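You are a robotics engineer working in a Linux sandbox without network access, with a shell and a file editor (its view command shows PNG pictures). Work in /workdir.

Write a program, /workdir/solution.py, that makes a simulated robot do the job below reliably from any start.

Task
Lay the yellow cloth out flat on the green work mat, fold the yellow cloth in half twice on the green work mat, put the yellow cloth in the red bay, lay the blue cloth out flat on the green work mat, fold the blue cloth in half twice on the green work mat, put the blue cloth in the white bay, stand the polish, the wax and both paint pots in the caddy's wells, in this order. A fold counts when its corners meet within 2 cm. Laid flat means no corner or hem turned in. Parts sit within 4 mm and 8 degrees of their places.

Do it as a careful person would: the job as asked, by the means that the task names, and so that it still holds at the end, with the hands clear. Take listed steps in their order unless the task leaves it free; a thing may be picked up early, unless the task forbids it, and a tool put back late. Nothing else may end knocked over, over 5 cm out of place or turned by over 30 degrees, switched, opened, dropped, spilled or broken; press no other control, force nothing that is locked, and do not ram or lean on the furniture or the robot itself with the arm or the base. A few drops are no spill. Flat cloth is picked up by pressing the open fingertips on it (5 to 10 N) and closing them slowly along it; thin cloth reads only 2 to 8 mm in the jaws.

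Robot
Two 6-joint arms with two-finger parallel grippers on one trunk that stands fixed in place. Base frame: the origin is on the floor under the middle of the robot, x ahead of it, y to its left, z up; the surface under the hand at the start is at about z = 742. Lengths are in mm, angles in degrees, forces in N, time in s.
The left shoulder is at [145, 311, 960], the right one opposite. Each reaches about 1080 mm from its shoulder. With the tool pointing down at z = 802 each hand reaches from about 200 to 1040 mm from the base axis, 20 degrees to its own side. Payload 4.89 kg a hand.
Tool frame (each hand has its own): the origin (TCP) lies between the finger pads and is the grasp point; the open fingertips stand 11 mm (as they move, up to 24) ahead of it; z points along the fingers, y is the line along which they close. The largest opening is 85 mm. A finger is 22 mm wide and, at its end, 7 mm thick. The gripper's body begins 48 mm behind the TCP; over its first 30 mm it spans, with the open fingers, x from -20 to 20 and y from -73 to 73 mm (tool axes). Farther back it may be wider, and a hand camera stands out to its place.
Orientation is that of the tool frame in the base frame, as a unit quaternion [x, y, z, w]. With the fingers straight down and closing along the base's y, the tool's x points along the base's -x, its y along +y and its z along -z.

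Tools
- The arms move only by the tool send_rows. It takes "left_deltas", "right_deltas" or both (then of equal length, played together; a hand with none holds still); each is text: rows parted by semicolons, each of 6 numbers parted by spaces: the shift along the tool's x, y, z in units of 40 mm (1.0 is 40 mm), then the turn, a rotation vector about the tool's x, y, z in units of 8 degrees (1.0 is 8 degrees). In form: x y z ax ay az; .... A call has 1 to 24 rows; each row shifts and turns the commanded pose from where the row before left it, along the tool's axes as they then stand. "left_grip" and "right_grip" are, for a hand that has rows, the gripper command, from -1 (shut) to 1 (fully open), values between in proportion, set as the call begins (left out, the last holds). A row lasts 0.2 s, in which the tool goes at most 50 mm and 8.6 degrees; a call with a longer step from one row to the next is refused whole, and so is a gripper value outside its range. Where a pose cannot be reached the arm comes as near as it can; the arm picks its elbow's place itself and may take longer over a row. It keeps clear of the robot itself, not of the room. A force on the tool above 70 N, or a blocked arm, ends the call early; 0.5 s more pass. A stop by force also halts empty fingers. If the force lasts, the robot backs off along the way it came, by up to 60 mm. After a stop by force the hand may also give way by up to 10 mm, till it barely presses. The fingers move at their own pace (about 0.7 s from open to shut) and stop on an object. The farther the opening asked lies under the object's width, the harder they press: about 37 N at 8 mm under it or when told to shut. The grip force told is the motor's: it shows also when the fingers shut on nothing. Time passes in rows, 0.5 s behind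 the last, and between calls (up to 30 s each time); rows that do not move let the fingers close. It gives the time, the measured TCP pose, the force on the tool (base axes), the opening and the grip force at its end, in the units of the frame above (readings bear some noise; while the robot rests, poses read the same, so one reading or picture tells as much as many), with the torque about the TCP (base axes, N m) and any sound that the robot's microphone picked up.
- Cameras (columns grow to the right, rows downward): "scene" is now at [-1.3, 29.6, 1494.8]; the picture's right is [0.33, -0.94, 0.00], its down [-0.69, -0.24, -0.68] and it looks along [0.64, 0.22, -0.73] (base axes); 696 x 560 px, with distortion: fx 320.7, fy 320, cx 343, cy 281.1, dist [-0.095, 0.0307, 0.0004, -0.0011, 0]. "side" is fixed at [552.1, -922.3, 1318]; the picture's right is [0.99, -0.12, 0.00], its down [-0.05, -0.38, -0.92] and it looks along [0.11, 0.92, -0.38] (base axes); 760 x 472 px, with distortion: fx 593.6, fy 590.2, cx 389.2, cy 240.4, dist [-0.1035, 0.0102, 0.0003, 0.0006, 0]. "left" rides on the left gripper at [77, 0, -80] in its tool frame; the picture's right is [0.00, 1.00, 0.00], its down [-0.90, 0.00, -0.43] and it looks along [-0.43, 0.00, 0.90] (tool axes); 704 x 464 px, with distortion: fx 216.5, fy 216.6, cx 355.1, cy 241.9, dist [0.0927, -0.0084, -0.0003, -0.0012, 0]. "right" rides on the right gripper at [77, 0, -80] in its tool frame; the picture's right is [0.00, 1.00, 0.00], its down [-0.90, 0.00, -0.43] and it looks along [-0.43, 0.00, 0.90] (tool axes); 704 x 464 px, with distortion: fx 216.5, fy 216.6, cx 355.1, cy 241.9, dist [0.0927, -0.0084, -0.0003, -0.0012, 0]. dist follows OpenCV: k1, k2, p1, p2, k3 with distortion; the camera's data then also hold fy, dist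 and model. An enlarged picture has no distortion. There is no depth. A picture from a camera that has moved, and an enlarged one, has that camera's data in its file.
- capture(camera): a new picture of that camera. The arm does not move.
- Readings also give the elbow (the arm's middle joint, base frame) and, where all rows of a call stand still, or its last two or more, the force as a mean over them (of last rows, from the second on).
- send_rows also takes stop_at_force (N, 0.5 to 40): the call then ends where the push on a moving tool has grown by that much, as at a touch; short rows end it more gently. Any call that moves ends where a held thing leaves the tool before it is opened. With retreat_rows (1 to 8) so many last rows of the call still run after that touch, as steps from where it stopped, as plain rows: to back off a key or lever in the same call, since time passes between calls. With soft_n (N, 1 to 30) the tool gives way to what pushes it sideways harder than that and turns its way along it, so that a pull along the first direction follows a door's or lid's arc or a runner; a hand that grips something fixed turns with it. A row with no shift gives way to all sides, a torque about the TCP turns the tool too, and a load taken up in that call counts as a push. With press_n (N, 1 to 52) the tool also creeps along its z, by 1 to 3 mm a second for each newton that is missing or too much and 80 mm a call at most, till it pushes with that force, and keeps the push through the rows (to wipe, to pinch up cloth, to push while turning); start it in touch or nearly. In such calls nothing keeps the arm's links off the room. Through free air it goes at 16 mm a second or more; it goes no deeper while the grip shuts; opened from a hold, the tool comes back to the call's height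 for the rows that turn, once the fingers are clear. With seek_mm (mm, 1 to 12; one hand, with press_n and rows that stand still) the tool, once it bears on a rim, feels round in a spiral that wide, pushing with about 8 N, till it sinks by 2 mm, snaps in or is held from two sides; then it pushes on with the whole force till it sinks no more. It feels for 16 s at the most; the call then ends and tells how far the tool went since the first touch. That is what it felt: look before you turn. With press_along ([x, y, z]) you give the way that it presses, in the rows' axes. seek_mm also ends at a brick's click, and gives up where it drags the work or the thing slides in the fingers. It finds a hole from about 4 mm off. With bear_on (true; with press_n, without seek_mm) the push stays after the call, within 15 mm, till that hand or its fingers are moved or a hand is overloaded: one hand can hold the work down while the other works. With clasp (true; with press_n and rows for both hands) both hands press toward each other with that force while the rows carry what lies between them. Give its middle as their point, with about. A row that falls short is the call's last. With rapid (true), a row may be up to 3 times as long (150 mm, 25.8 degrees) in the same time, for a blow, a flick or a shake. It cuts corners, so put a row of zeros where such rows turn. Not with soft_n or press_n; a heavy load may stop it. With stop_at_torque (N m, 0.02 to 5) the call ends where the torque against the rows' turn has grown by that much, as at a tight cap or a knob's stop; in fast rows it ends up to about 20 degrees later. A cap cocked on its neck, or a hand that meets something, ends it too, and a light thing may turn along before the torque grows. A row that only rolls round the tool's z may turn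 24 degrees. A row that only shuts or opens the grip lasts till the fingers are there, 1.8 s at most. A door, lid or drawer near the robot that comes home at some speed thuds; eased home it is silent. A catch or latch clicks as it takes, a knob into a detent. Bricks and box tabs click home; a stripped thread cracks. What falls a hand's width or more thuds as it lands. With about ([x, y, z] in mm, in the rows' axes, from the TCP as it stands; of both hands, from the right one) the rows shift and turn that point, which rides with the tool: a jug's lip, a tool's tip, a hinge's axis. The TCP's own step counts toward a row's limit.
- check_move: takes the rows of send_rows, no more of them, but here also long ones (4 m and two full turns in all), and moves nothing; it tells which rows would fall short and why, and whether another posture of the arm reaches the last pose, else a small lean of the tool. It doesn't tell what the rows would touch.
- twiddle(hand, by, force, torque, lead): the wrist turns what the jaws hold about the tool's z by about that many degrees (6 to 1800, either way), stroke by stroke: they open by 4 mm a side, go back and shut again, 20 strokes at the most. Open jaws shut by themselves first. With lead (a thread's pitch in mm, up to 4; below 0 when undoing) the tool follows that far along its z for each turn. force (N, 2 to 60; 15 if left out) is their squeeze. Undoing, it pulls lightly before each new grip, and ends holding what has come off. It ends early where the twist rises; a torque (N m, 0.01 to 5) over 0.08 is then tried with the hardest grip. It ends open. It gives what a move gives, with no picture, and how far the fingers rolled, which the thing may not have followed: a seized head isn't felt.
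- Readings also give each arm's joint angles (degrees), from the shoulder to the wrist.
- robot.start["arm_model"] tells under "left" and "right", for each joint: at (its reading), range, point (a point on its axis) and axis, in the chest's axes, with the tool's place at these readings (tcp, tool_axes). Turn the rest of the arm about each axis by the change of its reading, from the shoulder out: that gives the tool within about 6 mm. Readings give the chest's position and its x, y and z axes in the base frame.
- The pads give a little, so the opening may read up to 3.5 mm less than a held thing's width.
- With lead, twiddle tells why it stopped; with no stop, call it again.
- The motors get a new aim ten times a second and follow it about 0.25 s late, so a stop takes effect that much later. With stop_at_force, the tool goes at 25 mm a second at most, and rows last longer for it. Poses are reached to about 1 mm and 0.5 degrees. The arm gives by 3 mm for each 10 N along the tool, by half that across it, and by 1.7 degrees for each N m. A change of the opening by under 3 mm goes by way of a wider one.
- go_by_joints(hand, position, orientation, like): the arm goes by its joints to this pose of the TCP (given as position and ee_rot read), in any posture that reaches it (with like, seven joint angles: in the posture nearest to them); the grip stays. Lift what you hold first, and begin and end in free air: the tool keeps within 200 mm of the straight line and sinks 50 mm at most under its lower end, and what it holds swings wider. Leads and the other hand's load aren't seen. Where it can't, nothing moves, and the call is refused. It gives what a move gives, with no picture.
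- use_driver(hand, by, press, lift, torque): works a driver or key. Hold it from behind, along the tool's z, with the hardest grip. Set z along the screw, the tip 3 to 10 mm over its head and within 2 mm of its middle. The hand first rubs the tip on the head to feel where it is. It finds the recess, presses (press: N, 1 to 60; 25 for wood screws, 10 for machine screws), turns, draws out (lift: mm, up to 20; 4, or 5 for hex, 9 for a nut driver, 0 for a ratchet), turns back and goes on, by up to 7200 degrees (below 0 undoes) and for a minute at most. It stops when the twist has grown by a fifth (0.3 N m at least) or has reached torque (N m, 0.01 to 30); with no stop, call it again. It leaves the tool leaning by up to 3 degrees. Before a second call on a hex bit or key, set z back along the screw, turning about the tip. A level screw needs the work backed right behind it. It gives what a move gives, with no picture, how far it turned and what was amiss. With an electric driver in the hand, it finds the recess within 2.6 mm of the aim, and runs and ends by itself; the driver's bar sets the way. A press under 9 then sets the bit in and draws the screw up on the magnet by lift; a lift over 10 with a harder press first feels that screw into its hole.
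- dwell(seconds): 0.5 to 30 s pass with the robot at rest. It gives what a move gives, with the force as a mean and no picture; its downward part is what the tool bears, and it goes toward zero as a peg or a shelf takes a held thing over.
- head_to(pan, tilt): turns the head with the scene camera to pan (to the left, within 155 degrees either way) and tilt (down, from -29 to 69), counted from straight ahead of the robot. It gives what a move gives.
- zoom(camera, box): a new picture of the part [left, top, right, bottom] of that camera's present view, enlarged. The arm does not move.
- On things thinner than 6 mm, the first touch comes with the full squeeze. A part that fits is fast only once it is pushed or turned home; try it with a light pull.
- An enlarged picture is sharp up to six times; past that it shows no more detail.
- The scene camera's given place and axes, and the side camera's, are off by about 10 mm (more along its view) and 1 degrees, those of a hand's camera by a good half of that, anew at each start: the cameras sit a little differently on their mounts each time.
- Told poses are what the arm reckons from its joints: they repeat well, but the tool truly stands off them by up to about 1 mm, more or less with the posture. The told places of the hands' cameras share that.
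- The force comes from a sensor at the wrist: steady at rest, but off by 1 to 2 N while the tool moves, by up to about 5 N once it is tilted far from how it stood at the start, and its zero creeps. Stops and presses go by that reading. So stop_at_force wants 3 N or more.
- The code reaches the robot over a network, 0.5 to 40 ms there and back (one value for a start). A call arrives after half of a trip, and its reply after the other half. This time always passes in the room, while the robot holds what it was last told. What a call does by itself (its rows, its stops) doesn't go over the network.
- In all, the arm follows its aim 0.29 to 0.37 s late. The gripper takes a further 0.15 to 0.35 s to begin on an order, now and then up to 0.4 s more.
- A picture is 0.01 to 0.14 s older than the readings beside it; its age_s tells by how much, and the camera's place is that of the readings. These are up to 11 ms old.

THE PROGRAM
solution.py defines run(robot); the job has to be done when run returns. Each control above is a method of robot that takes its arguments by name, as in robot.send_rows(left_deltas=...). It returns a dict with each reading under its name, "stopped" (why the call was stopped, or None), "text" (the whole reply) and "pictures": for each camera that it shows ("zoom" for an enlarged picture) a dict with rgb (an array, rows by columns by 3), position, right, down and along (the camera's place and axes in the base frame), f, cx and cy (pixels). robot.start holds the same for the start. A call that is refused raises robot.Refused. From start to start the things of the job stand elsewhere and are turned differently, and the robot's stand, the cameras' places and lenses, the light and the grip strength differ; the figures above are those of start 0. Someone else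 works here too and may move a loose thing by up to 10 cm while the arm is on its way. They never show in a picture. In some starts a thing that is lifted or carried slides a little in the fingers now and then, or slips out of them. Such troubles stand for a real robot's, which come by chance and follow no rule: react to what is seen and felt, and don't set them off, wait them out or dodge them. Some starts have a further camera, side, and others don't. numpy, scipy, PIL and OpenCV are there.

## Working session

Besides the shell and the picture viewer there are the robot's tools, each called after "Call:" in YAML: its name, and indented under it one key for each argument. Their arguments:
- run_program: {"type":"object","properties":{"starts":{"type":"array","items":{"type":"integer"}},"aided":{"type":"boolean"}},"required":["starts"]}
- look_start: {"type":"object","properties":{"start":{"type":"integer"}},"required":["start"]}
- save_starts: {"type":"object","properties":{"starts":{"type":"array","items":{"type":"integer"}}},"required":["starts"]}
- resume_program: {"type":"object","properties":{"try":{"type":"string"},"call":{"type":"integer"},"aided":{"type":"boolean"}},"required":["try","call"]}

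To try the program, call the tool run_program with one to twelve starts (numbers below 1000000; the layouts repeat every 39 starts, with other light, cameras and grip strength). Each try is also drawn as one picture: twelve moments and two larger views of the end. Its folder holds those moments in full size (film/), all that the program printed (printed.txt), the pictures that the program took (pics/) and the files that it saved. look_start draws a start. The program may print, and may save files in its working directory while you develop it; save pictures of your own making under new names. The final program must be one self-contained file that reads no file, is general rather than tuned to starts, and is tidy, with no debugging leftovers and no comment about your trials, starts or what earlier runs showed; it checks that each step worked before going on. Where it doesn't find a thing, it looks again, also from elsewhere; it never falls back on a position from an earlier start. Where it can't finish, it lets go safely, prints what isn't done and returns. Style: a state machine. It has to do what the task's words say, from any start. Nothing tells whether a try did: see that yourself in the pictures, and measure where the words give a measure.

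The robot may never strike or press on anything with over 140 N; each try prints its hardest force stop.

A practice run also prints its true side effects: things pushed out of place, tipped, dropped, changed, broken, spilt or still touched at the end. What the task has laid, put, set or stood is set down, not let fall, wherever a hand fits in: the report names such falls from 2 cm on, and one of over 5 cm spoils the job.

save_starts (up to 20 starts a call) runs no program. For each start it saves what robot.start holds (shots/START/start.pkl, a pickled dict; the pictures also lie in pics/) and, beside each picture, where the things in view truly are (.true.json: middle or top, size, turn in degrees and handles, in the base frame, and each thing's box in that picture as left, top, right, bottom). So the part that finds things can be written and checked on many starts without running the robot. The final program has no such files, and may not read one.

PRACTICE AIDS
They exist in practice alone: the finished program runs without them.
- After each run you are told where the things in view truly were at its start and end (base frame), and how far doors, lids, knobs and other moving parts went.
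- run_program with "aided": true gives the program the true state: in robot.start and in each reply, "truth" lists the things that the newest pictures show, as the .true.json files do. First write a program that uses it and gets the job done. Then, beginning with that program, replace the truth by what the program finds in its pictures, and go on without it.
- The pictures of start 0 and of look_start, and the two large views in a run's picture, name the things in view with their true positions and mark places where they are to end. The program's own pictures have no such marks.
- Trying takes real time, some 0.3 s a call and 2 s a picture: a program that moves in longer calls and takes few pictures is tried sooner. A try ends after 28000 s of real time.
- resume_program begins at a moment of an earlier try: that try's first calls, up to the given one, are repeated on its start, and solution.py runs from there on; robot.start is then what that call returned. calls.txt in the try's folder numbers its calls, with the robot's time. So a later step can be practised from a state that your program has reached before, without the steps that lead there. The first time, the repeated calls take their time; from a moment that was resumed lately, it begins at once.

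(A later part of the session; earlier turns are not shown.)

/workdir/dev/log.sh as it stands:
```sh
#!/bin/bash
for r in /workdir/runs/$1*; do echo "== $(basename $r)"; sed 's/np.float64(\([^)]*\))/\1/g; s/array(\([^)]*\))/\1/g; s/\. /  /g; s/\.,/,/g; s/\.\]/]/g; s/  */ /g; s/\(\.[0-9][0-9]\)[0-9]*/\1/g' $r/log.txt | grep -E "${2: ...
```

Call:
run_program:
  starts: [7,12,17,1,5,10,9,22,3,0,37,31]
  aided: true

```text
start 7: the program ran to its end; ended at 1284 s after 658 calls; force stops 0; side effects: none; picture: runs/052_start7/film.png
truly, at the start (base frame, mm): yellow cloth middle [406.0, 541.0, 757.0], its own corners [[321.0, 556.0, 741.0], [392.0, 521.0, 741.0], [490.0, 490.0, 741.0], [453.0, 644.0, 746.0]], 28% lying open; green work mat top [490.0, 95.0, 742.0], turned -90.0 degrees; red bay top [389.0, -97.0, 746.0], turned -90.0 degrees; blue cloth middle [655.0, 469.0, 755.0], its own corners [[579.0, 499.0, 743.0], [635.0, 410.0, 741.0], [661.0, 408.0, 741.0], [671.0, 538.0, 741.0]], 26% lying open; white bay top [617.0, -97.0, 746.0], turned -90.0 degrees; polish bottle middle [636.0, 297.0, 786.0], turned -59.0 degrees; wax tin middle [720.0, 235.0, 760.0], turned -144.0 degrees; paint pot middle [545.0, 117.0, 762.0], turned -25.0 degrees; paint pot middle [468.0, 132.0, 762.0], turned 175.0 degrees; polishing caddy middle [503.0, -97.0, 752.0], turned -90.0 degrees
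truly, at the end (base frame, mm): yellow cloth middle [388.0, -89.0, 749.0], its own corners [[444.0, -29.0, 749.0], [446.0, -32.0, 747.0], [447.0, -45.0, 765.0], [449.0, -29.0, 754.0]], 26% lying open; green work mat top [490.0, 95.0, 742.0], turned -90.0 degrees; red bay top [389.0, -97.0, 746.0], turned -90.0 degrees; blue cloth middle [615.0, -91.0, 750.0], its own corners [[679.0, -34.0, 747.0], [646.0, -111.0, 763.0], [670.0, -32.0, 765.0], [678.0, -33.0, 752.0]], 25% lying open; white bay top [617.0, -96.0, 746.0], turned -90.0 degrees; polish bottle middle [504.0, -37.0, 790.0], turned -14.0 degrees; wax tin middle [504.0, -153.0, 764.0], turned -57.0 degrees; paint pot middle [503.0, -76.0, 766.0], turned 64.0 degrees; paint pot middle [503.0, -109.0, 766.0], turned -94.0 degrees; polishing caddy middle [503.0, -96.0, 752.0], turned -90.0 degrees; instruction sheet middle [385.0, -350.0, 750.0], its own corners [[273.0, -287.0, 750.0], [288.0, -435.0, 750.0], [497.0, -413.0, 750.0], [482.0, -265.0, 750.0]], 100% lying open; parts scale tare button middle [579.0, -505.0, 769.0], slid to -0.0 (shut 0.0, open 2.0); parts scale middle [665.0, -450.0, 759.0], turned -90.0 degrees; art brush middle [650.0, -592.0, 755.0], turned -1.0 degrees; art brush middle [665.0, -620.0, 755.0], turned 2.0 degrees
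truly, parts that move: parts scale tare button slides from 0 (shut) to 2 (open) mm: -0 at the start, -0 to -0 on the way, -0 at the end; desk lamp switch slides from 0 (shut) to 2 (open) mm: -0 at the start, -0 to -0 on the way, -0 at the end

start 12: the program ran to its end; ended at 1403 s after 655 calls; force stops 0; side effects: pk yellow cloth is still touched; picture: runs/052_start12/film.png
truly, at the start (base frame, mm): yellow cloth middle [425.0, 711.0, 754.0], its own corners [[379.0, 789.0, 741.0], [395.0, 702.0, 741.0], [444.0, 616.0, 741.0], [548.0, 722.0, 744.0]], 32% lying open; green work mat top [490.0, 295.0, 742.0], turned -90.0 degrees; red bay top [389.0, 103.0, 746.0], turned -90.0 degrees; blue cloth middle [694.0, 679.0, 755.0], its own corners [[597.0, 716.0, 749.0], [680.0, 655.0, 741.0], [820.0, 611.0, 741.0], [679.0, 782.0, 745.0]], 38% lying open; white bay top [617.0, 103.0, 746.0], turned -90.0 degrees; polish bottle middle [427.0, 443.0, 786.0], turned 62.0 degrees; wax tin middle [425.0, 355.0, 760.0], turned 136.0 degrees; paint pot middle [649.0, 417.0, 762.0], turned -49.0 degrees; paint pot middle [522.0, 295.0, 762.0], turned -166.0 degrees; polishing caddy middle [503.0, 103.0, 752.0], turned -90.0 degrees; instruction sheet middle [385.0, -150.0, 750.0], its own corners [[273.0, -87.0, 750.0], [288.0, -235.0, 750.0], [497.0, -213.0, 750.0], [482.0, -66.0, 750.0]], 100% lying open
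truly, at the end (base frame, mm): yellow cloth middle [494.0, 369.0, 743.0], its own corners [[613.0, 244.0, 743.0], [617.0, 485.0, 743.0], [376.0, 493.0, 750.0], [367.0, 259.0, 754.0]], 97% lying open; green work mat top [490.0, 295.0, 742.0], turned -90.0 degrees; red bay top [389.0, 103.0, 746.0], turned -90.0 degrees; blue cloth middle [694.0, 679.0, 755.0], its own corners [[597.0, 716.0, 749.0], [680.0, 655.0, 741.0], [820.0, 611.0, 741.0], [679.0, 782.0, 745.0]], 38% lying open; white bay top [617.0, 103.0, 746.0], turned -90.0 degrees; polish bottle middle [765.0, 485.0, 784.0], turned 63.0 degrees; wax tin middle [765.0, 245.0, 758.0], turned 136.0 degrees; paint pot middle [766.0, 405.0, 760.0], turned -49.0 degrees; paint pot middle [767.0, 325.0, 760.0], turned -167.0 degrees; polishing caddy middle [503.0, 103.0, 752.0], turned -90.0 degrees
truly, parts that move: parts scale tare button slides from 0 (shut) to 2 (open) mm: -0 at the start, -0 to -0 on the way, -0 at the end

start 17: the program ran to its end; ended at 3406 s after 2424 calls; force stops 0; side effects: none; picture: runs/052_start17/film.png
truly, at the start (base frame, mm): yellow cloth middle [423.0, 618.0, 758.0], its own corners [[337.0, 656.0, 748.0], [392.0, 611.0, 741.0], [471.0, 531.0, 741.0], [515.0, 673.0, 743.0]], 26% lying open; green work mat top [490.0, 195.0, 742.0], turned -90.0 degrees; red bay top [389.0, 3.0, 746.0], turned -90.0 degrees; blue cloth middle [627.0, 607.0, 753.0], its own corners [[532.0, 633.0, 741.0], [596.0, 566.0, 741.0], [747.0, 543.0, 741.0], [613.0, 703.0, 743.0]], 36% lying open; white bay top [617.0, 3.0, 746.0], turned -90.0 degrees; polish bottle middle [559.0, 427.0, 786.0], turned 147.0 degrees; wax tin middle [624.0, 151.0, 760.0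], turned -155.0 degrees; paint pot middle [632.0, 358.0, 762.0], turned -170.0 degrees; paint pot middle [477.0, 299.0, 762.0], turned -109.0 degrees; polishing caddy middle [503.0, 3.0, 752.0], turned -90.0 degrees
truly, at the end (base frame, mm): yellow cloth middle [478.0, 273.0, 744.0], its own corners [[587.0, 393.0, 765.0], [378.0, 372.0, 753.0], [365.0, 160.0, 756.0], [569.0, 179.0, 765.0]], 92% lying open; green work mat top [490.0, 195.0, 742.0], turned -90.0 degrees; red bay top [389.0, 3.0, 746.0], turned -90.0 degrees; blue cloth middle [627.0, 605.0, 753.0], its own corners [[527.0, 625.0, 741.0], [596.0, 566.0, 741.0], [747.0, 543.0, 741.0], [613.0, 703.0, 743.0]], 36% lying open; white bay top [617.0, 3.0, 746.0], turned -90.0 degrees; polish bottle middle [764.0, 386.0, 784.0], turned 147.0 degrees; wax tin middle [766.0, 146.0, 758.0], turned -155.0 degrees; paint pot middle [766.0, 306.0, 760.0], turned -170.0 degrees; paint pot middle [766.0, 226.0, 760.0], turned -109.0 degrees; polishing caddy middle [503.0, 3.0, 752.0], turned -90.0 degrees; instruction sheet middle [385.0, -250.0, 750.0], its own corners [[273.0, -187.0, 750.0], [288.0, -335.0, 750.0], [497.0, -313.0, 750.0], [482.0, -165.0, 750.0]], 100% lying open
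truly, parts that move: parts scale tare button slides from 0 (shut) to 2 (open) mm: -0 at the start, -0 to -0 on the way, -0 at the end

start 1: the program ran to its end; ended at 1401 s after 644 calls; force stops 0; side effects: pk yellow cloth is still touched; picture: runs/052_start1/film.png
truly, at the start (base frame, mm): yellow cloth middle [447.0, 550.0, 758.0], its own corners [[382.0, 616.0, 741.0], [414.0, 538.0, 741.0], [475.0, 456.0, 741.0], [435.0, 563.0, 782.0]], 22% lying open; green work mat top [540.0, 145.0, 742.0], turned -90.0 degrees; red bay top [439.0, -47.0, 746.0], turned -90.0 degrees; blue cloth middle [648.0, 536.0, 755.0], its own corners [[562.0, 569.0, 743.0], [625.0, 511.0, 740.0], [766.0, 472.0, 741.0], [627.0, 625.0, 743.0]], 34% lying open; white bay top [667.0, -47.0, 746.0], turned -90.0 degrees; polish bottle middle [669.0, 364.0, 786.0], turned 91.0 degrees; wax tin middle [658.0, 205.0, 760.0], turned -129.0 degrees; paint pot middle [537.0, 312.0, 762.0], turned -36.0 degrees; paint pot middle [650.0, 114.0, 762.0], turned 90.0 degrees; polishing caddy middle [553.0, -47.0, 752.0], turned -90.0 degrees
truly, at the end (base frame, mm): yellow cloth middle [562.0, 229.0, 744.0], its own corners [[664.0, 115.0, 743.0], [676.0, 333.0, 749.0], [462.0, 356.0, 743.0], [442.0, 122.0, 752.0]], 84% lying open; green work mat top [540.0, 145.0, 742.0], turned -90.0 degrees; red bay top [439.0, -47.0, 746.0], turned -90.0 degrees; blue cloth middle [648.0, 536.0, 755.0], its own corners [[562.0, 569.0, 743.0], [625.0, 511.0, 740.0], [766.0, 472.0, 741.0], [627.0, 625.0, 743.0]], 34% lying open; white bay top [667.0, -47.0, 746.0], turned -90.0 degrees; polish bottle middle [815.0, 334.0, 784.0], turned 91.0 degrees; wax tin middle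 [815.0, 174.0, 758.0], turned -129.0 degrees; paint pot middle [816.0, 253.0, 760.0], turned -36.0 degrees; paint pot middle [816.0, 93.0, 760.0], turned 90.0 degrees; polishing caddy middle [553.0, -47.0, 752.0], turned -90.0 degrees
truly, parts that move: parts scale tare button slides from 0 (shut) to 2 (open) mm: -0 at the start, -0 to -0 on the way, -0 at the end

start 5: the program ran to its end; ended at 1421 s after 644 calls; force stops 0; side effects: none; picture: runs/052_start5/film.png
truly, at the start (base frame, mm): yellow cloth middle [487.0, 678.0, 755.0], its own corners [[399.0, 704.0, 741.0], [470.0, 665.0, 741.0], [573.0, 620.0, 741.0], [559.0, 764.0, 743.0]], 29% lying open; green work mat top [540.0, 245.0, 742.0], turned -90.0 degrees; red bay top [439.0, 53.0, 746.0], turned -90.0 degrees; blue cloth middle [705.0, 671.0, 756.0], its own corners [[615.0, 686.0, 751.0], [686.0, 616.0, 741.0], [778.0, 637.0, 779.0], [690.0, 746.0, 740.0]], 28% lying open; white bay top [667.0, 53.0, 746.0], turned -90.0 degrees; polish bottle middle [698.0, 459.0, 786.0], turned -72.0 degrees; wax tin middle [534.0, 437.0, 760.0], turned 154.0 degrees; paint pot middle [733.0, 334.0, 762.0], turned -171.0 degrees; paint pot middle [728.0, 271.0, 762.0], turned 130.0 degrees; polishing caddy middle [553.0, 53.0, 752.0], turned -90.0 degrees; instruction sheet middle [435.0, -200.0, 750.0], its own corners [[323.0, -137.0, 750.0], [338.0, -285.0, 750.0], [547.0, -263.0, 750.0], [532.0, -116.0, 750.0]], 100% lying open
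truly, at the end (base frame, mm): yellow cloth middle [573.0, 299.0, 747.0], its own corners [[633.0, 351.0, 745.0], [628.0, 350.0, 745.0], [639.0, 357.0, 746.0], [631.0, 345.0, 752.0]], 26% lying open; green work mat top [540.0, 245.0, 742.0], turned -90.0 degrees; red bay top [439.0, 53.0, 746.0], turned -90.0 degrees; blue cloth middle [705.0, 671.0, 756.0], its own corners [[615.0, 686.0, 751.0], [686.0, 616.0, 741.0], [778.0, 637.0, 779.0], [690.0, 746.0, 740.0]], 28% lying open; white bay top [667.0, 53.0, 746.0], turned -90.0 degrees; polish bottle middle [808.0, 434.0, 784.0], turned -65.0 degrees; wax tin middle [815.0, 193.0, 758.0], turned 152.0 degrees; paint pot middle [816.0, 354.0, 760.0], turned -171.0 degrees; paint pot middle [816.0, 273.0, 760.0], turned 130.0 degrees; polishing caddy middle [553.0, 53.0, 752.0], turned -90.0 degrees
truly, parts that move: parts scale tare button slides from 0 (shut) to 2 (open) mm: -0 at the start, -0 to -0 on the way, -0 at the end

start 10: the program ran to its end; ended at 1401 s after 652 calls; force stops 0; side effects: none; picture: runs/052_start10/film.png
truly, at the start (base frame, mm): yellow cloth middle [487.0, 644.0, 760.0], its own corners [[420.0, 701.0, 748.0], [458.0, 641.0, 741.0], [498.0, 550.0, 741.0], [490.0, 662.0, 797.0]], 21% lying open; green work mat top [590.0, 195.0, 742.0], turned -90.0 degrees; red bay top [489.0, 3.0, 746.0], turned -90.0 degrees; blue cloth middle [768.0, 607.0, 755.0], its own corners [[680.0, 644.0, 742.0], [732.0, 571.0, 741.0], [860.0, 538.0, 741.0], [769.0, 704.0, 744.0]], 33% lying open; white bay top [717.0, 3.0, 746.0], turned -90.0 degrees; polish bottle middle [599.0, 173.0, 786.0], turned -104.0 degrees; wax tin middle [714.0, 369.0, 760.0],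 turned 85.0 degrees; paint pot middle [626.0, 295.0, 762.0], turned 96.0 degrees; paint pot middle [714.0, 216.0, 762.0], turned -124.0 degrees; polishing caddy middle [603.0, 3.0, 752.0], turned -90.0 degrees; instruction sheet middle [485.0, -250.0, 750.0], its own corners [[373.0, -187.0, 750.0], [388.0, -335.0, 750.0], [597.0, -313.0, 750.0], [582.0, -166.0, 750.0]], 100% lying open
truly, at the end (base frame, mm): yellow cloth middle [478.0, 12.0, 750.0], its own corners [[525.0, 77.0, 750.0], [527.0, 86.0, 750.0], [552.0, 54.0, 747.0], [523.0, 79.0, 750.0]], 28% lying open; green work mat top [590.0, 195.0, 742.0], turned -90.0 degrees; red bay top [489.0, 3.0, 746.0], turned -90.0 degrees; blue cloth middle [584.0, 272.0, 744.0], its own corners [[706.0, 391.0, 743.0], [469.0, 390.0, 749.0], [460.0, 152.0, 743.0], [704.0, 155.0, 746.0]], 96% lying open; white bay top [717.0, 3.0, 746.0], turned -90.0 degrees; polish bottle middle [865.0, 145.0, 784.0], turned -104.0 degrees; wax tin middle [866.0, 385.0, 758.0], turned 85.0 degrees; paint pot middle [866.0, 304.0, 760.0], turned 96.0 degrees; paint pot middle [866.0, 225.0, 760.0], turned -124.0 degrees; polishing caddy middle [603.0, 3.0, 752.0], turned -90.0 degrees; instruction sheet middle [485.0, -250.0, 750.0], its own corners [[373.0, -187.0, 750.0], [388.0, -335.0, 750.0], [597.0, -313.0, 750.0], [582.0, -166.0, 750.0]], 100% lying open
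truly, parts that move: parts scale tare button slides from 0 (shut) to 2 (open) mm: -0 at the start, -0 to -0 on the way, -0 at the end

start 9: the program ran to its end; ended at 1410 s after 662 calls; force stops 0; side effects: pk yellow cloth is still touched; picture: runs/052_start9/film.png
truly, at the start (base frame, mm): yellow cloth middle [577.0, 478.0, 757.0], its own corners [[488.0, 483.0, 753.0], [555.0, 456.0, 741.0], [635.0, 413.0, 741.0], [572.0, 491.0, 784.0]], 21% lying open; green work mat top [640.0, 45.0, 742.0], turned -90.0 degrees; red bay top [539.0, -147.0, 746.0], turned -90.0 degrees; blue cloth middle [835.0, 431.0, 754.0], its own corners [[746.0, 468.0, 741.0], [803.0, 400.0, 741.0], [932.0, 356.0, 741.0], [829.0, 525.0, 744.0]], 35% lying open; white bay top [767.0, -147.0, 746.0], turned -90.0 degrees; polish bottle middle [751.0, -18.0, 786.0], turned -68.0 degrees; wax tin middle [745.0, 46.0, 760.0], turned 97.0 degrees; paint pot middle [694.0, 103.0, 762.0], turned 69.0 degrees; paint pot middle [756.0, 197.0, 762.0], turned -164.0 degrees; polishing caddy middle [653.0, -147.0, 752.0], turned -90.0 degrees; instruction sheet middle [535.0, -400.0, 750.0], its own corners [[423.0, -338.0, 750.0], [438.0, -485.0, 750.0], [647.0, -463.0, 750.0], [632.0, -316.0, 750.0]], 100% lying open
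truly, at the end (base frame, mm): yellow cloth middle [607.0, 152.0, 743.0], its own corners [[730.0, 41.0, 749.0], [491.0, 30.0, 743.0], [490.0, 263.0, 752.0], [714.0, 264.0, 743.0]], 93% lying open; green work mat top [640.0, 45.0, 742.0], turned -90.0 degrees; red bay top [539.0, -147.0, 746.0], turned -90.0 degrees; blue cloth middle [835.0, 431.0, 754.0], its own corners [[746.0, 468.0, 741.0], [803.0, 400.0, 741.0], [932.0, 356.0, 741.0], [829.0, 525.0, 744.0]], 35% lying open; white bay top [767.0, -147.0, 746.0], turned -90.0 degrees; polish bottle middle [915.0, -4.0, 784.0], turned -68.0 degrees; wax tin middle [916.0, 76.0, 758.0], turned 97.0 degrees; paint pot middle [917.0, 156.0, 760.0], turned 70.0 degrees; paint pot middle [915.0, 236.0, 760.0], turned -164.0 degrees; polishing caddy middle [653.0, -147.0, 752.0], turned -90.0 degrees; instruction sheet middle [535.0, -400.0, 750.0], its own corners [[423.0, -338.0, 750.0], [438.0, -485.0, 750.0], [647.0, -463.0, 750.0], [632.0, -316.0, 750.0]], 100% lying open
truly, parts that move: parts scale tare button slides from 0 (shut) to 2 (open) mm: -0 at the start, -0 to -0 on the way, -0 at the end; desk lamp switch slides from 0 (shut) to 2 (open) mm: -0 at the start, -0 to -0 on the way, -0 at the end

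start 22: the program ran to its end; ended at 1422 s after 672 calls; force stops 0; side effects: pk yellow cloth is still touched; picture: runs/052_start22/film.png
truly, at the start (base frame, mm): yellow cloth middle [588.0, 637.0, 758.0], its own corners [[526.0, 697.0, 749.0], [558.0, 625.0, 741.0], [607.0, 550.0, 741.0], [576.0, 641.0, 790.0]], 21% lying open; green work mat top [640.0, 195.0, 742.0], turned -90.0 degrees; red bay top [539.0, 3.0, 746.0], turned -90.0 degrees; blue cloth middle [815.0, 591.0, 755.0], its own corners [[710.0, 599.0, 741.0], [801.0, 562.0, 741.0], [940.0, 533.0, 741.0], [796.0, 690.0, 743.0]], 36% lying open; white bay top [767.0, 3.0, 746.0], turned -90.0 degrees; polish bottle middle [826.0, 363.0, 786.0], turned 20.0 degrees; wax tin middle [788.0, 182.0, 760.0], turned -107.0 degrees; paint pot middle [697.0, 167.0, 762.0], turned 177.0 degrees; paint pot middle [721.0, 269.0, 762.0], turned 151.0 degrees; polishing caddy middle [653.0, 3.0, 752.0], turned -90.0 degrees; instruction sheet middle [535.0, -250.0, 750.0], its own corners [[423.0, -188.0, 750.0], [438.0, -335.0, 750.0], [647.0, -313.0, 750.0], [632.0, -166.0, 750.0]], 100% lying open
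truly, at the end (base frame, mm): yellow cloth middle [675.0, 186.0, 750.0], its own corners [[731.0, 73.0, 753.0], [738.0, 306.0, 743.0], [737.0, 307.0, 743.0], [726.0, 74.0, 747.0]], 48% lying open; green work mat top [640.0, 195.0, 742.0], turned -90.0 degrees; red bay top [538.0, 7.0, 746.0], turned -91.0 degrees; blue cloth middle [815.0, 591.0, 755.0], its own corners [[710.0, 599.0, 741.0], [801.0, 562.0, 741.0], [940.0, 533.0, 741.0], [796.0, 690.0, 743.0]], 36% lying open; white bay top [766.0, 4.0, 746.0], turned -91.0 degrees; polish bottle middle [916.0, 387.0, 784.0], turned 21.0 degrees; wax tin middle [915.0, 146.0, 758.0], turned -105.0 degrees; paint pot middle [916.0, 226.0, 760.0], turned 177.0 degrees; paint pot middle [916.0, 307.0, 760.0], turned 151.0 degrees; polishing caddy middle [652.0, 6.0, 752.0], turned -91.0 degrees; instruction sheet middle [535.0, -250.0, 750.0], its own corners [[423.0, -188.0, 750.0], [438.0, -335.0, 750.0], [647.0, -313.0, 750.0], [632.0, -166.0, 750.0]], 100% lying open
truly, parts that move: parts scale tare button slides from 0 (shut) to 2 (open) mm: -0 at the start, -0 to -0 on the way, -0 at the end; desk lamp switch slides from 0 (shut) to 2 (open) mm: -0 at the start, -0 to -0 on the way, -0 at the end

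start 3: the program ran to its end; ended at 1401 s after 650 calls; force stops 0; side effects: none; picture: runs/052_start3/film.png
truly, at the start (base frame, mm): yellow cloth middle [577.0, 703.0, 756.0], its own corners [[480.0, 740.0, 741.0], [544.0, 689.0, 741.0], [641.0, 622.0, 741.0], [671.0, 777.0, 742.0]], 30% lying open; green work mat top [640.0, 245.0, 742.0], turned -90.0 degrees; red bay top [539.0, 53.0, 746.0], turned -90.0 degrees; blue cloth middle [812.0, 651.0, 760.0], its own corners [[738.0, 684.0, 742.0], [803.0, 614.0, 740.0], [829.0, 606.0, 799.0], [817.0, 724.0, 741.0]], 25% lying open; white bay top [767.0, 53.0, 746.0], turned -90.0 degrees; polish bottle middle [688.0, 466.0, 786.0], turned -144.0 degrees; wax tin middle [761.0, 314.0, 760.0], turned 63.0 degrees; paint pot middle [783.0, 449.0, 762.0], turned 24.0 degrees; paint pot middle [746.0, 232.0, 762.0], turned 134.0 degrees; polishing caddy middle [653.0, 53.0, 752.0], turned -90.0 degrees; instruction sheet middle [535.0, -200.0, 750.0], its own corners [[423.0, -138.0, 750.0], [438.0, -285.0, 750.0], [647.0, -263.0, 750.0], [632.0, -116.0, 750.0]], 100% lying open
truly, at the end (base frame, mm): yellow cloth middle [583.0, 329.0, 743.0], its own corners [[460.0, 443.0, 752.0], [696.0, 448.0, 750.0], [710.0, 209.0, 743.0], [470.0, 210.0, 750.0]], 97% lying open; green work mat top [640.0, 245.0, 742.0], turned -90.0 degrees; red bay top [539.0, 53.0, 746.0], turned -90.0 degrees; blue cloth middle [812.0, 651.0, 760.0], its own corners [[738.0, 684.0, 742.0], [803.0, 614.0, 740.0], [829.0, 606.0, 799.0], [817.0, 724.0, 741.0]], 25% lying open; white bay top [767.0, 53.0, 746.0], turned -90.0 degrees; polish bottle middle [915.0, 434.0, 784.0], turned -144.0 degrees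; wax tin middle [916.0, 273.0, 758.0], turned 62.0 degrees; paint pot middle [916.0, 354.0, 760.0], turned 24.0 degrees; paint pot middle [916.0, 194.0, 760.0], turned 135.0 degrees; instruction sheet middle [535.0, -200.0, 750.0], its own corners [[423.0, -138.0, 750.0], [438.0, -285.0, 750.0], [647.0, -263.0, 750.0], [632.0, -116.0, 750.0]], 100% lying open; polishing caddy middle [653.0, 53.0, 752.0], turned -90.0 degrees; parts scale tare button middle [729.0, -355.0, 769.0], slid to -0.0 (shut 0.0, open 2.0)
truly, parts that move: parts scale tare button slides from 0 (shut) to 2 (open) mm: -0 at the start, -0 to -0 on the way, -0 at the end; desk lamp switch slides from 0 (shut) to 2 (open) mm: -0 at the start, -0 to -0 on the way, -0 at the end

start 0: the program ran to its end; ended at 1402 s after 651 calls; force stops 0; side effects: none; picture: runs/052_start0/film.png
truly, at the start (base frame, mm): yellow cloth middle [619.0, 624.0, 757.0], its own corners [[560.0, 692.0, 741.0], [588.0, 608.0, 741.0], [656.0, 532.0, 741.0], [615.0, 626.0, 762.0]], 23% lying open; green work mat top [690.0, 195.0, 742.0], turned -90.0 degrees; red bay top [589.0, 3.0, 746.0], turned -90.0 degrees; blue cloth middle [834.0, 586.0, 755.0], its own corners [[729.0, 586.0, 747.0], [820.0, 567.0, 743.0], [963.0, 546.0, 741.0], [814.0, 678.0, 742.0]], 32% lying open; white bay top [817.0, 3.0, 746.0], turned -90.0 degrees; polish bottle middle [781.0, 345.0, 786.0], turned -105.0 degrees; wax tin middle [694.0, 208.0, 760.0], turned 8.0 degrees; paint pot middle [848.0, 232.0, 762.0], turned 93.0 degrees; paint pot middle [699.0, 417.0, 762.0], turned 98.0 degrees; polishing caddy middle [703.0, 3.0, 752.0], turned -90.0 degrees; instruction sheet middle [585.0, -250.0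, 750.0], its own corners [[473.0, -187.0, 750.0], [488.0, -335.0, 750.0], [697.0, -313.0, 750.0], [682.0, -165.0, 750.0]], 100% lying open
truly, at the end (base frame, mm): yellow cloth middle [574.0, 256.0, 745.0], its own corners [[505.0, 372.0, 747.0], [545.0, 185.0, 743.0], [655.0, 106.0, 743.0], [673.0, 321.0, 752.0]], 75% lying open; green work mat top [690.0, 195.0, 742.0], turned -90.0 degrees; red bay top [589.0, 3.0, 746.0], turned -90.0 degrees; blue cloth middle [834.0, 586.0, 755.0], its own corners [[729.0, 586.0, 747.0], [820.0, 567.0, 743.0], [963.0, 546.0, 741.0], [814.0, 678.0, 742.0]], 32% lying open; white bay top [817.0, 3.0, 746.0], turned -90.0 degrees; polish bottle middle [966.0, 302.0, 784.0], turned -105.0 degrees; wax tin middle [966.0, 143.0, 758.0], turned 8.0 degrees; paint pot middle [966.0, 222.0, 760.0], turned 93.0 degrees; paint pot middle [966.0, 383.0, 760.0], turned 97.0 degrees; instruction sheet middle [585.0, -250.0, 750.0], its own corners [[473.0, -187.0, 750.0], [488.0, -335.0, 750.0], [697.0, -313.0, 750.0], [682.0, -165.0, 750.0]], 100% lying open; polishing caddy middle [703.0, 3.0, 752.0], turned -90.0 degrees; parts scale tare button middle [779.0, -405.0, 769.0], slid to -0.0 (shut 0.0, open 2.0)
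truly, parts that move: parts scale tare button slides from 0 (shut) to 2 (open) mm: -0 at the start, -0 to -0 on the way, -0 at the end; desk lamp switch slides from 0 (shut) to 2 (open) mm: -0 at the start, -0 to -0 on the way, -0 at the end

start 37: the program ran to its end; ended at 1205 s after 593 calls; force stops 0; side effects: none; picture: runs/052_start37/film.png
truly, at the start (base frame, mm): yellow cloth middle [639.0, 594.0, 757.0], its own corners [[575.0, 661.0, 747.0], [609.0, 599.0, 741.0], [660.0, 501.0, 741.0], [755.0, 628.0, 743.0]], 28% lying open; green work mat top [740.0, 145.0, 742.0], turned -90.0 degrees; red bay top [639.0, -47.0, 746.0], turned -90.0 degrees; blue cloth middle [923.0, 562.0, 753.0], its own corners [[826.0, 562.0, 743.0], [902.0, 516.0, 741.0], [1060.0, 533.0, 741.0], [887.0, 657.0, 742.0]], 37% lying open; white bay top [867.0, -47.0, 746.0], turned -90.0 degrees; polish bottle middle [870.0, 92.0, 786.0], turned -151.0 degrees; wax tin middle [733.0, 246.0, 760.0], turned 44.0 degrees; paint pot middle [937.0, 285.0, 762.0], turned 143.0 degrees; paint pot middle [696.0, 413.0, 762.0], turned 68.0 degrees; polishing caddy middle [753.0, -47.0, 752.0], turned -90.0 degrees; instruction sheet middle [635.0, -300.0, 750.0], its own corners [[523.0, -238.0, 750.0], [538.0, -385.0, 750.0], [747.0, -363.0, 750.0], [732.0, -216.0, 750.0]], 100% lying open
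truly, at the end (base frame, mm): yellow cloth middle [640.0, -37.0, 750.0], its own corners [[700.0, 27.0, 747.0], [698.0, 26.0, 748.0], [694.0, 33.0, 748.0], [703.0, 1.0, 758.0]], 27% lying open; green work mat top [740.0, 145.0, 742.0], turned -90.0 degrees; red bay top [638.0, -48.0, 746.0], turned -90.0 degrees; blue cloth middle [863.0, -37.0, 751.0], its own corners [[929.0, 1.0, 762.0], [901.0, 21.0, 768.0], [919.0, 24.0, 748.0], [917.0, 29.0, 747.0]], 27% lying open; white bay top [866.0, -48.0, 746.0], turned -90.0 degrees; polish bottle middle [752.0, 12.0, 790.0], turned -20.0 degrees; wax tin middle [751.0, -103.0, 764.0], turned -180.0 degrees; paint pot middle [752.0, -61.0, 766.0], turned -157.0 degrees; paint pot middle [752.0, -28.0, 766.0], turned -157.0 degrees; polishing caddy middle [752.0, -48.0, 752.0], turned -90.0 degrees; instruction sheet middle [635.0, -300.0, 750.0], its own corners [[523.0, -238.0, 750.0], [538.0, -385.0, 750.0], [747.0, -363.0, 750.0], [732.0, -216.0, 750.0]], 100% lying open; parts scale middle [915.0, -400.0, 759.0], turned -90.0 degrees
truly, parts that move: parts scale tare button slides from 0 (shut) to 2 (open) mm: -0 at the start, -0 to -0 on the way, -0 at the end; desk lamp switch slides from 0 (shut) to 2 (open) mm: -0 at the start, -0 to -0 on the way, -0 at the end

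start 31: the program ran to its end; ended at 1433 s after 737 calls; force stops 0; side effects: none; picture: runs/052_start31/film.png
truly, at the start (base frame, mm): yellow cloth middle [455.0, 610.0, 753.0], its own corners [[376.0, 665.0, 741.0], [428.0, 595.0, 741.0], [525.0, 531.0, 741.0], [557.0, 676.0, 743.0]], 31% lying open; green work mat top [540.0, 195.0, 742.0], turned -90.0 degrees; red bay top [439.0, 3.0, 746.0], turned -90.0 degrees; blue cloth middle [712.0, 601.0, 752.0], its own corners [[619.0, 636.0, 748.0], [682.0, 571.0, 740.0], [836.0, 531.0, 741.0], [722.0, 676.0, 740.0]], 38% lying open; white bay top [667.0, 3.0, 746.0], turned -90.0 degrees; polish bottle middle [692.0, 444.0, 786.0], turned -170.0 degrees; wax tin middle [631.0, 344.0, 760.0], turned 101.0 degrees; paint pot middle [598.0, 436.0, 762.0], turned 145.0 degrees; paint pot middle [730.0, 493.0, 762.0], turned 2.0 degrees; polishing caddy middle [553.0, 3.0, 752.0], turned -90.0 degrees; instruction sheet middle [435.0, -250.0, 750.0], its own corners [[323.0, -187.0, 750.0], [338.0, -335.0, 750.0], [547.0, -313.0, 750.0], [532.0, -166.0, 750.0]], 100% lying open
truly, at the end (base frame, mm): yellow cloth middle [430.0, 13.0, 751.0], its own corners [[475.0, 77.0, 750.0], [476.0, 86.0, 754.0], [500.0, 58.0, 747.0], [473.0, 80.0, 751.0]], 28% lying open; green work mat top [540.0, 195.0, 742.0], turned -90.0 degrees; red bay top [439.0, 3.0, 746.0], turned -90.0 degrees; blue cloth middle [533.0, 294.0, 755.0], its own corners [[542.0, 457.0, 744.0], [458.0, 309.0, 743.0], [566.0, 145.0, 743.0], [585.0, 296.0, 752.0]], 45% lying open; white bay top [667.0, 3.0, 746.0], turned -90.0 degrees; polish bottle middle [816.0, 385.0, 784.0], turned -170.0 degrees; wax tin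 middle [816.0, 304.0, 758.0], turned 101.0 degrees; paint pot middle [815.0, 64.0, 760.0], turned 145.0 degrees; paint pot middle [817.0, 224.0, 760.0], turned 4.0 degrees; polishing caddy middle [553.0, 3.0, 752.0], turned -90.0 degrees; instruction sheet middle [435.0, -250.0, 750.0], its own corners [[323.0, -187.0, 750.0], [338.0, -335.0, 750.0], [547.0, -313.0, 750.0], [532.0, -166.0, 750.0]], 100% lying open; parts scale tare button middle [629.0, -405.0, 769.0], slid to -0.0 (shut 0.0, open 2.0); parts scale middle [715.0, -350.0, 759.0], turned -90.0 degrees; art brush middle [700.0, -492.0, 755.0], turned -1.0 degrees
truly, parts that move: parts scale tare button slides from 0 (shut) to 2 (open) mm: -0 at the start, -0 to -0 on the way, -0 at the end; desk lamp switch slides from 0 (shut) to 2 (open) mm: -0 at the start, -0 to -0 on the way, -0 at the end
```

```bash
cd /workdir && dev/log.sh 052 'strip|flat|check_|bay|SETBACK|stow|CADDY|TEXT' 170
```

```text
== 052_start0
[138 248s] SETBACK spread the fingers missed the cloth ([626, 382, 1, -50, 0, 0], 1.6) ([628, 183, 21, 56, 0, -0], 30.0)
[233 466s] SETBACK spread the fingers missed the cloth ([516, 431, 25, 32, 0, -0], 30.4) ([660, 280, 3, 109, 8, 0], 1.9)
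== 052_start1
== 052_start10
[109 201s] TEXT ["left hand out of reach, approached as far as the arm can: row 3 (row 3: the arm would meet the robot's body; short by 5.0 mm and 0.0 degrees)"]
[146 287s] strip [ 79 55 86 303 -43 305] [248 128] [1 4 2] T [ 4 20] [ 85 298 3 80 63 40 79 58 21 83 301 3]
[150 294s] flat 15 64 72 2.0 27
[158 314s] Y check_square > put_away 0.27 [133 127 133 129] [1 4 4 8] T 0.27 [14 4 8 3 10 12]
[167 336s] Y check_bay > check_bay 0.28 [130 147 155 130] [ 8 3 29 6] T 0.28 [ 9 41 38 3 36 8]
[167 336s] bay ([-84.2, -60.1], [62.9, 81.1])
[229 462s] TEXT ["left hand out of reach, approached as far as the arm can: row 3 (row 3: the arm would meet the robot's body; short by 8.0 mm and 0.0 degrees)"]
[250 500s] SETBACK spread the fingers missed the cloth ([ 451, 365, 2, -133, -0, 0], 1.7) ([493, 164, 20, 169, -0, 0], 29.9)
[270 549s] TEXT ["left hand out of reach, approached as far as the arm can: row 3 (row 3: the arm would meet the robot's body; short by 8.0 mm and 0.0 degrees)"]
[288 589s] TEXT ["left hand out of reach, approached as far as the arm can: row 3 (row 3: the arm would meet the robot's body; short by 8.0 mm and 0.0 degrees)"]
[308 631s] TEXT ["left hand out of reach, approached as far as the arm can: row 3 (row 3: the arm would meet the robot's body; short by 6.0 mm and 0.0 degrees)"]
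[328 673s] TEXT ["left hand out of reach, approached as far as the arm can: row 3 (row 3: the arm would meet the robot's body; short by 6.0 mm and 0.0 degrees)"]
[346 711s] TEXT ["left hand out of reach, approached as far as the arm can: row 3 (row 3: the arm would meet the robot's body; short by 5.0 mm and 0.0 degrees)"]
[364 749s] TEXT ["left hand out of reach, approached as far as the arm can: row 3 (row 3: the arm would meet the robot's body; short by 4.0 mm and 0.0 degrees)"]
[407 846s] TEXT ["left hand out of reach, approached as far as the arm can: row 3 (row 3: the arm would meet the robot's body; short by 4.0 mm and 0.0 degrees)"]
[443 930s] SETBACK spread the blue cloth is not in the fingers ([750, 375, 285, -90, 15, -0], 2.0) ([749, 173, 282, 90, 25, -0], 0.0)
[528 1112s] TEXT ["left hand out of reach, approached as far as the arm can: row 3 (row 3: the arm would meet the robot's body; short by 5.0 mm and 0.0 degrees)"]
[567 1206s] TEXT ["left hand out of reach, approached as far as the arm can: row 3 (row 3: the arm would meet the robot's body; short by 5.0 mm and 0.0 degrees)"]
[610 1307s] TEXT ["left hand out of reach, approached as far as the arm can: row 3 (row 3: the arm would meet the robot's body; short by 5.0 mm and 0.0 degrees)"]
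[652 1401s] TEXT ["left hand out of reach, approached as far as the arm can: row 3 (row 3: the arm would meet the robot's body; short by 4.0 mm and 0.0 degrees)"]
== 052_start12
[365 721s] SETBACK spread the fingers missed the cloth ([ 381, 487, 25, -121, -0, 0], 29.9) ([369, 257, 1, 115, 0, -0], 1.7)
== 052_start17
[142 267s] strip [122 65 122 304 -6 305] [239 128] [6 4 1] T [ 7 12] [119 302 1 117 296 4 118 53 7 116 64 11]
[146 274s] flat 15 107 82 1.2 27
[147 279s] TEXT ['stopped in row 20 (left hand): the held thing left the tool; the commanded pose is now the measured one']
[147 279s] SETBACK fold_twice stopped in row 20 (left hand): the held thing left the tool; the commanded pose is now the ([606, 158, 98, 7, -9, 23], 0.0) ([511, 145, 99, 
[286 584s] strip [122 62 124 304 -6 306] [242 129] [7 4 1] T [ 6 28] [115 57 20 89 68 18 120 300 1 120 301 7]
[290 590s] flat 15 107 79 1.9 27
[298 610s] Y check_square > inspect 0.27 [132 134 131 132] [ 3 4 4 17] T 0.26 [30 28 3 23 25 28]
[361 754s] SETBACK spread the yellow cloth is not in the fingers ([384, 398, 11, -94, 20, 10], 0.9) ([385, 155, 9, 97, 24, -18], 1.9)
[385 796s] SETBACK spread the fingers missed the cloth ([384, 380, 25, 38, 0, 0], 30.4) ([587, 356, 3, 114, 12, 0], 1.9)
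== 052_start22
[29 43s] SETBACK clear_mat the fingers met something beside the wax ([787, 182, 29, 0, -0, -0], 66.5) ([ 400, -400, 201, 60, -0, -0], 85.0)
[96 154s] SETBACK spread the fingers missed the cloth ([ 588, 380, 25, -137, -0, 0], 30.4) ([663, 157, 3, 174, 0, -0], 1.8)
[123 209s] TEXT ["left hand out of reach, approached as far as the arm can: row 3 (row 3: the arm would meet the robot's body; short by 8.0 mm and 0.0 degrees)"]
[140 249s] TEXT ["left hand out of reach, approached as far as the arm can: row 3 (row 3: the arm would meet the robot's body; short by 4.0 mm and 0.0 degrees)"]
[157 288s] TEXT ["left hand out of reach, approached as far as the arm can: row 3 (row 3: the arm would meet the robot's body; short by 5.0 mm and 0.0 degrees)"]
[196 375s] TEXT ["left hand out of reach, approached as far as the arm can: row 3 (row 3: the arm would meet the robot's body; short by 4.0 mm and 0.0 degrees)"]
[224 432s] TEXT ["left hand out of reach, approached as far as the arm can: row 3 (row 3: the arm would meet the robot's body; short by 4.0 mm and 0.0 degrees)"]
[304 622s] strip [ 86 63 89 307 -41 307] [244 130] [4 3 4] T [ 7 26] [ 86 306 1 85 299 1 77 59 7 81 64 32]
[306 626s] TEXT ['left hand out of reach, approached as far as the arm can: row 7 (row 7: the arm would meet the other arm; short by 8.0 mm and 0.0 degrees)']
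[308 628s] flat 15 71 80 0.0 49
[308 628s] SETBACK fold_twice the yellow cloth is not in the fingers ([720, 74, 69, 15, 0, 48], 0.0) ([623, 71, 36, -90, -0, 45], 2.1)
[313 636s] TEXT ['right hand out of reach, approached as far as the arm can: row 2 (row 2: the arm would meet the other arm; short by 12.0 mm and 0.0 degrees)']
[314 638s] TEXT ['right hand out of reach, approached as far as the arm can: row 1 (row 1: the arm would meet the other arm; short by 39.0 mm and 0.0 degrees)']
[317 640s] TEXT ['right hand out of reach, approached as far as the arm can: row 1 (row 1: the arm would meet the other arm; short by 18.0 mm and 0.0 degrees)']
[319 641s] CADDY moved [-1 3] in inspect believed [ 0.9 -1.8]
[366 754s] TEXT ["left hand out of reach, approached as far as the arm can: row 3 (row 3: the arm would meet the robot's body; short by 5.0 mm and 0.0 degrees)"]
[409 852s] TEXT ["left hand out of reach, approached as far as the arm can: row 3 (row 3: the arm would meet the robot's body; short by 6.0 mm and 0.0 degrees)"]
[460 959s] TEXT ["left hand out of reach, approached as far as the arm can: row 3 (row 3: the arm would meet the robot's body; short by 6.0 mm and 0.0 degrees)"]
[515 1082s] strip [ 82 61 80 307 -42 308] [246 122] [2 3 8] T [2 9] [ 81 62 32 76 64 25 77 307 2 79 306 1]
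[517 1086s] TEXT ['left hand out of reach, approached as far as the arm can: row 11 (row 11: the arm would meet the other arm; short by 9.0 mm and 0.0 degrees)']
[519 1088s] flat 14 67 78 0.0 42
[519 1088s] SETBACK fold_twice the yellow cloth is not in the fingers ([716, 74, 36, 14, -0, 48], 0.0) ([623, 73, 36, -91, 0, 45], 2.1)
[524 1095s] TEXT ['right hand out of reach, approached as far as the arm can: row 2 (row 2: the arm would meet the other arm; short by 5.0 mm and 0.0 degrees)']
[525 1097s] TEXT ['right hand out of reach, approached as far as the arm can: row 1 (row 1: the arm would meet the other arm; short by 33.0 mm and 0.0 degrees)']
[528 1099s] TEXT ['right hand out of reach, approached as far as the arm can: row 1 (row 1: the arm would meet the other arm; short by 17.0 mm and 0.0 degrees)']
[544 1124s] SETBACK trail the fingers missed the cloth ([631, 328, 25, -1, -0, -0], 30.1) ([563, 86, 63, -86, 4, 43], 85.0)
[617 1289s] TEXT ["left hand out of reach, approached as far as the arm can: row 3 (row 3: the arm would meet the robot's body; short by 4.0 mm and 0.0 degrees)"]
[648 1364s] TEXT ["left hand out of reach, approached as far as the arm can: row 3 (row 3: the arm would meet the robot's body; short by 4.0 mm and 0.0 degrees)"]
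== 052_start3
[112 205s] SETBACK spread the yellow cloth is not in the fingers ([750, 406, 285, -90, 15, 0], 2.1) ([750, 241, 281, 90, 29, -7], 0.7)
[230 462s] SETBACK spread the fingers missed the cloth ([671, 450, 24, -43, 0, -0], 29.9) ([676, 222, 1, 35, 0, 0], 2.1)
[436 909s] SETBACK fold_once the yellow cloth is not in the fingers ([588, 442, 151, -91, -0, -0], 0.0) ([582, 213, 152, -91, -0, 0], 2.1)
== 052_start31
[28 42s] SETBACK clear_mat the fingers missed the paint pot ([728, 492, 20, 0, 0, 0], 15.2) ([ 399, -400, 199, 60, -0, -0], 85.0)
[32 47s] SETBACK clear_mat the paint pot is no longer where it was ([728, 492, 120, 0, 0, 0], 85.0) ([ 399, -400, 199, 60, -0, -0], 85.0)
[115 194s] TEXT ["left hand out of reach, approached as far as the arm can: row 1 (row 1: the arm would meet the robot's body; short by 4.0 mm and 0.0 degrees)"]
[130 229s] TEXT ["left hand out of reach, approached as far as the arm can: row 5 (row 5: the arm would meet the robot's body; short by 4.0 mm and 1.0 degrees)"]
[132 231s] TEXT ["left hand out of reach, approached as far as the arm can: row 1 (row 1: the arm would meet the robot's body; short by 15.0 mm and 0.0 degrees)"]
[691 1329s] strip [ 79 58 82 305 -44 307] [248 126] [5 6 1] T [ 4 11] [ 80 296 2 77 62 31 80 63 20 80 300 3]
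[695 1336s] flat 15 64 75 2.0 25
[703 1356s] Y check_square > put_away 0.27 [132 133 132 126] [1 4 8 4] T 0.26 [16 6 13 4 16 13]
[712 1378s] Y check_bay > check_bay 0.28 [123 155 154 127] [ 6 5 28 5] T 0.28 [10 38 35 4 32 7]
[712 1378s] bay ([-83.2, -59.2], [61.8, 83.9])
== 052_start37
[141 269s] strip [ 80 62 81 307 -45 307] [245 126] [0 2 2] T [2 5] [ 85 305 1 83 306 2 84 61 22 81 65 22]
[145 280s] flat -200 65 79 2.0 14
[154 303s] Y check_square > put_away 0.27 [133 135 130 127] [2 3 9 3] T 0.26 [ 2 12 12 7 14 6]
[163 327s] Y check_bay > check_bay 0.26 [127 141 131 120] [ 1 3 13 0] T 0.27 [ 1 7 34 28 8 27]
[163 327s] bay ([-64, -60], [66, 78])
[440 922s] strip [ 81 54 81 304 -44 308] [250 126] [12 7 2] T [ 7 17] [ 78 65 7 76 64 24 79 292 3 78 299 1]
[444 934s] flat -200 66 71 1.7 17
[453 957s] B check_square > put_away 0.26 [129 124 122 123] [2 2 3 0] T 0.25 [14 23 5 25 22 24]
[462 981s] B check_bay > check_bay 0.27 [132 150 145 123] [ 5 2 33 0] T 0.27 [36 27 5 34 29 28]
[462 981s] bay ([-69.1, -63 ], [69.6, 79.7])
[488 1030s] stow [True, False, False, False]
[509 1069s] TEXT ['left hand out of reach, approached as far as the arm can: row 3 (row 3: joint 3 at its end (1 is at the shoulder); short by 11.0 mm and 0.0 degrees)']
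[523 1089s] stow [True, True, False, False]
[555 1140s] stow [True, True, True, False]
[593 1205s] stow [True, True, True, True]
[593 1205s] stow [True, True, True, True]
== 052_start5
[78 121s] SETBACK trail the fingers missed the cloth ([413, 696, 25, 66, -0, 0], 30.0) ([ 430, -177, 200, 50, -0, -0], 85.1)
[229 461s] strip [ 66 47 81 307 -43 304] [261 124] [14 6 0] T [15 25] [ 64 59 5 64 286 0 76 307 4 69 62 19]
[364 780s] strip [ 77 61 87 304 -43 306] [243 130] [15 7 2] T [11 55] [ 84 296 6 83 294 17 78 70 7 35 104 14]
[454 987s] strip [ 79 58 85 307 -51 306] [249 136] [18 5 9] T [27 50] [ 28 69 22 75 71 5 83 298 18 59 304 8]
[537 1170s] strip [ 80 58 87 307 -43 306] [248 130] [0 8 2] T [ 3 16] [ 84 300 1 81 61 22 80 57 37 82 302 1]
[541 1177s] flat 15 65 75 2.0 26
[549 1197s] Y check_square > inspect 0.28 [130 140 136 128] [ 1 3 8 11] T 0.27 [10 12 19 2 20 10]
[634 1398s] strip [ 79 67 82 304 -42 308] [236 124] [5 3 1] T [ 8 15] [ 80 303 6 74 292 14 83 70 17 79 72 10]
[638 1405s] flat 15 64 84 2.0 24
== 052_start7
[122 237s] strip [118 74 126 309 -2 306] [235 128] [0 8 2] T [10 18] [119 303 9 121 297 1 113 62 5 121 66 21]
[126 244s] flat 15 103 91 2.0 24
[134 263s] Y check_square > put_away 0.27 [133 128 132 129] [1 2 4 7] T 0.26 [ 8 17 18 10 18 15]
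[143 287s] Y check_bay > check_bay 0.26 [127 129 129 130] [1 3 4 6] T 0.25 [ 3 22 19 7 22 8]
[143 287s] bay ([-66.1, -61 ], [64, 69])
[215 425s] SETBACK spread the fingers missed the cloth ([ 567, 117, 2, -124, -0, -0], 1.7) ([344, 64, 25, -31, -0, 0], 30.0)
[505 1049s] strip [126 66 127 308 3 308] [242 124] [10 5 2] T [1 8] [123 301 1 119 62 8 119 61 9 123 303 9]
[509 1056s] flat 15 111 83 8.2 30
[517 1076s] B check_square > put_away 0.26 [135 138 129 124] [ 2 7 9 12] T 0.26 [ 97 104 21 3 22 98]
[526 1098s] B check_bay > check_bay 0.26 [131 130 126 122] [1 5 8 2] T 0.25 [85 83 15 5 20 85]
[526 1098s] bay ([-67, -58], [64 , 71.9])
[540 1123s] stow [True, False, False, False]
[563 1159s] stow [True, True, False, False]
[610 1221s] stow [True, True, True, False]
[658 1284s] stow [True, True, True, True]
[658 1284s] stow [True, True, True, True]
== 052_start9
[229 458s] SETBACK spread the fingers missed the cloth ([454, 268, 1, 26, -0, 0], 2.1) ([667, 268, 24, 123, 8, 0], 30.1)
```

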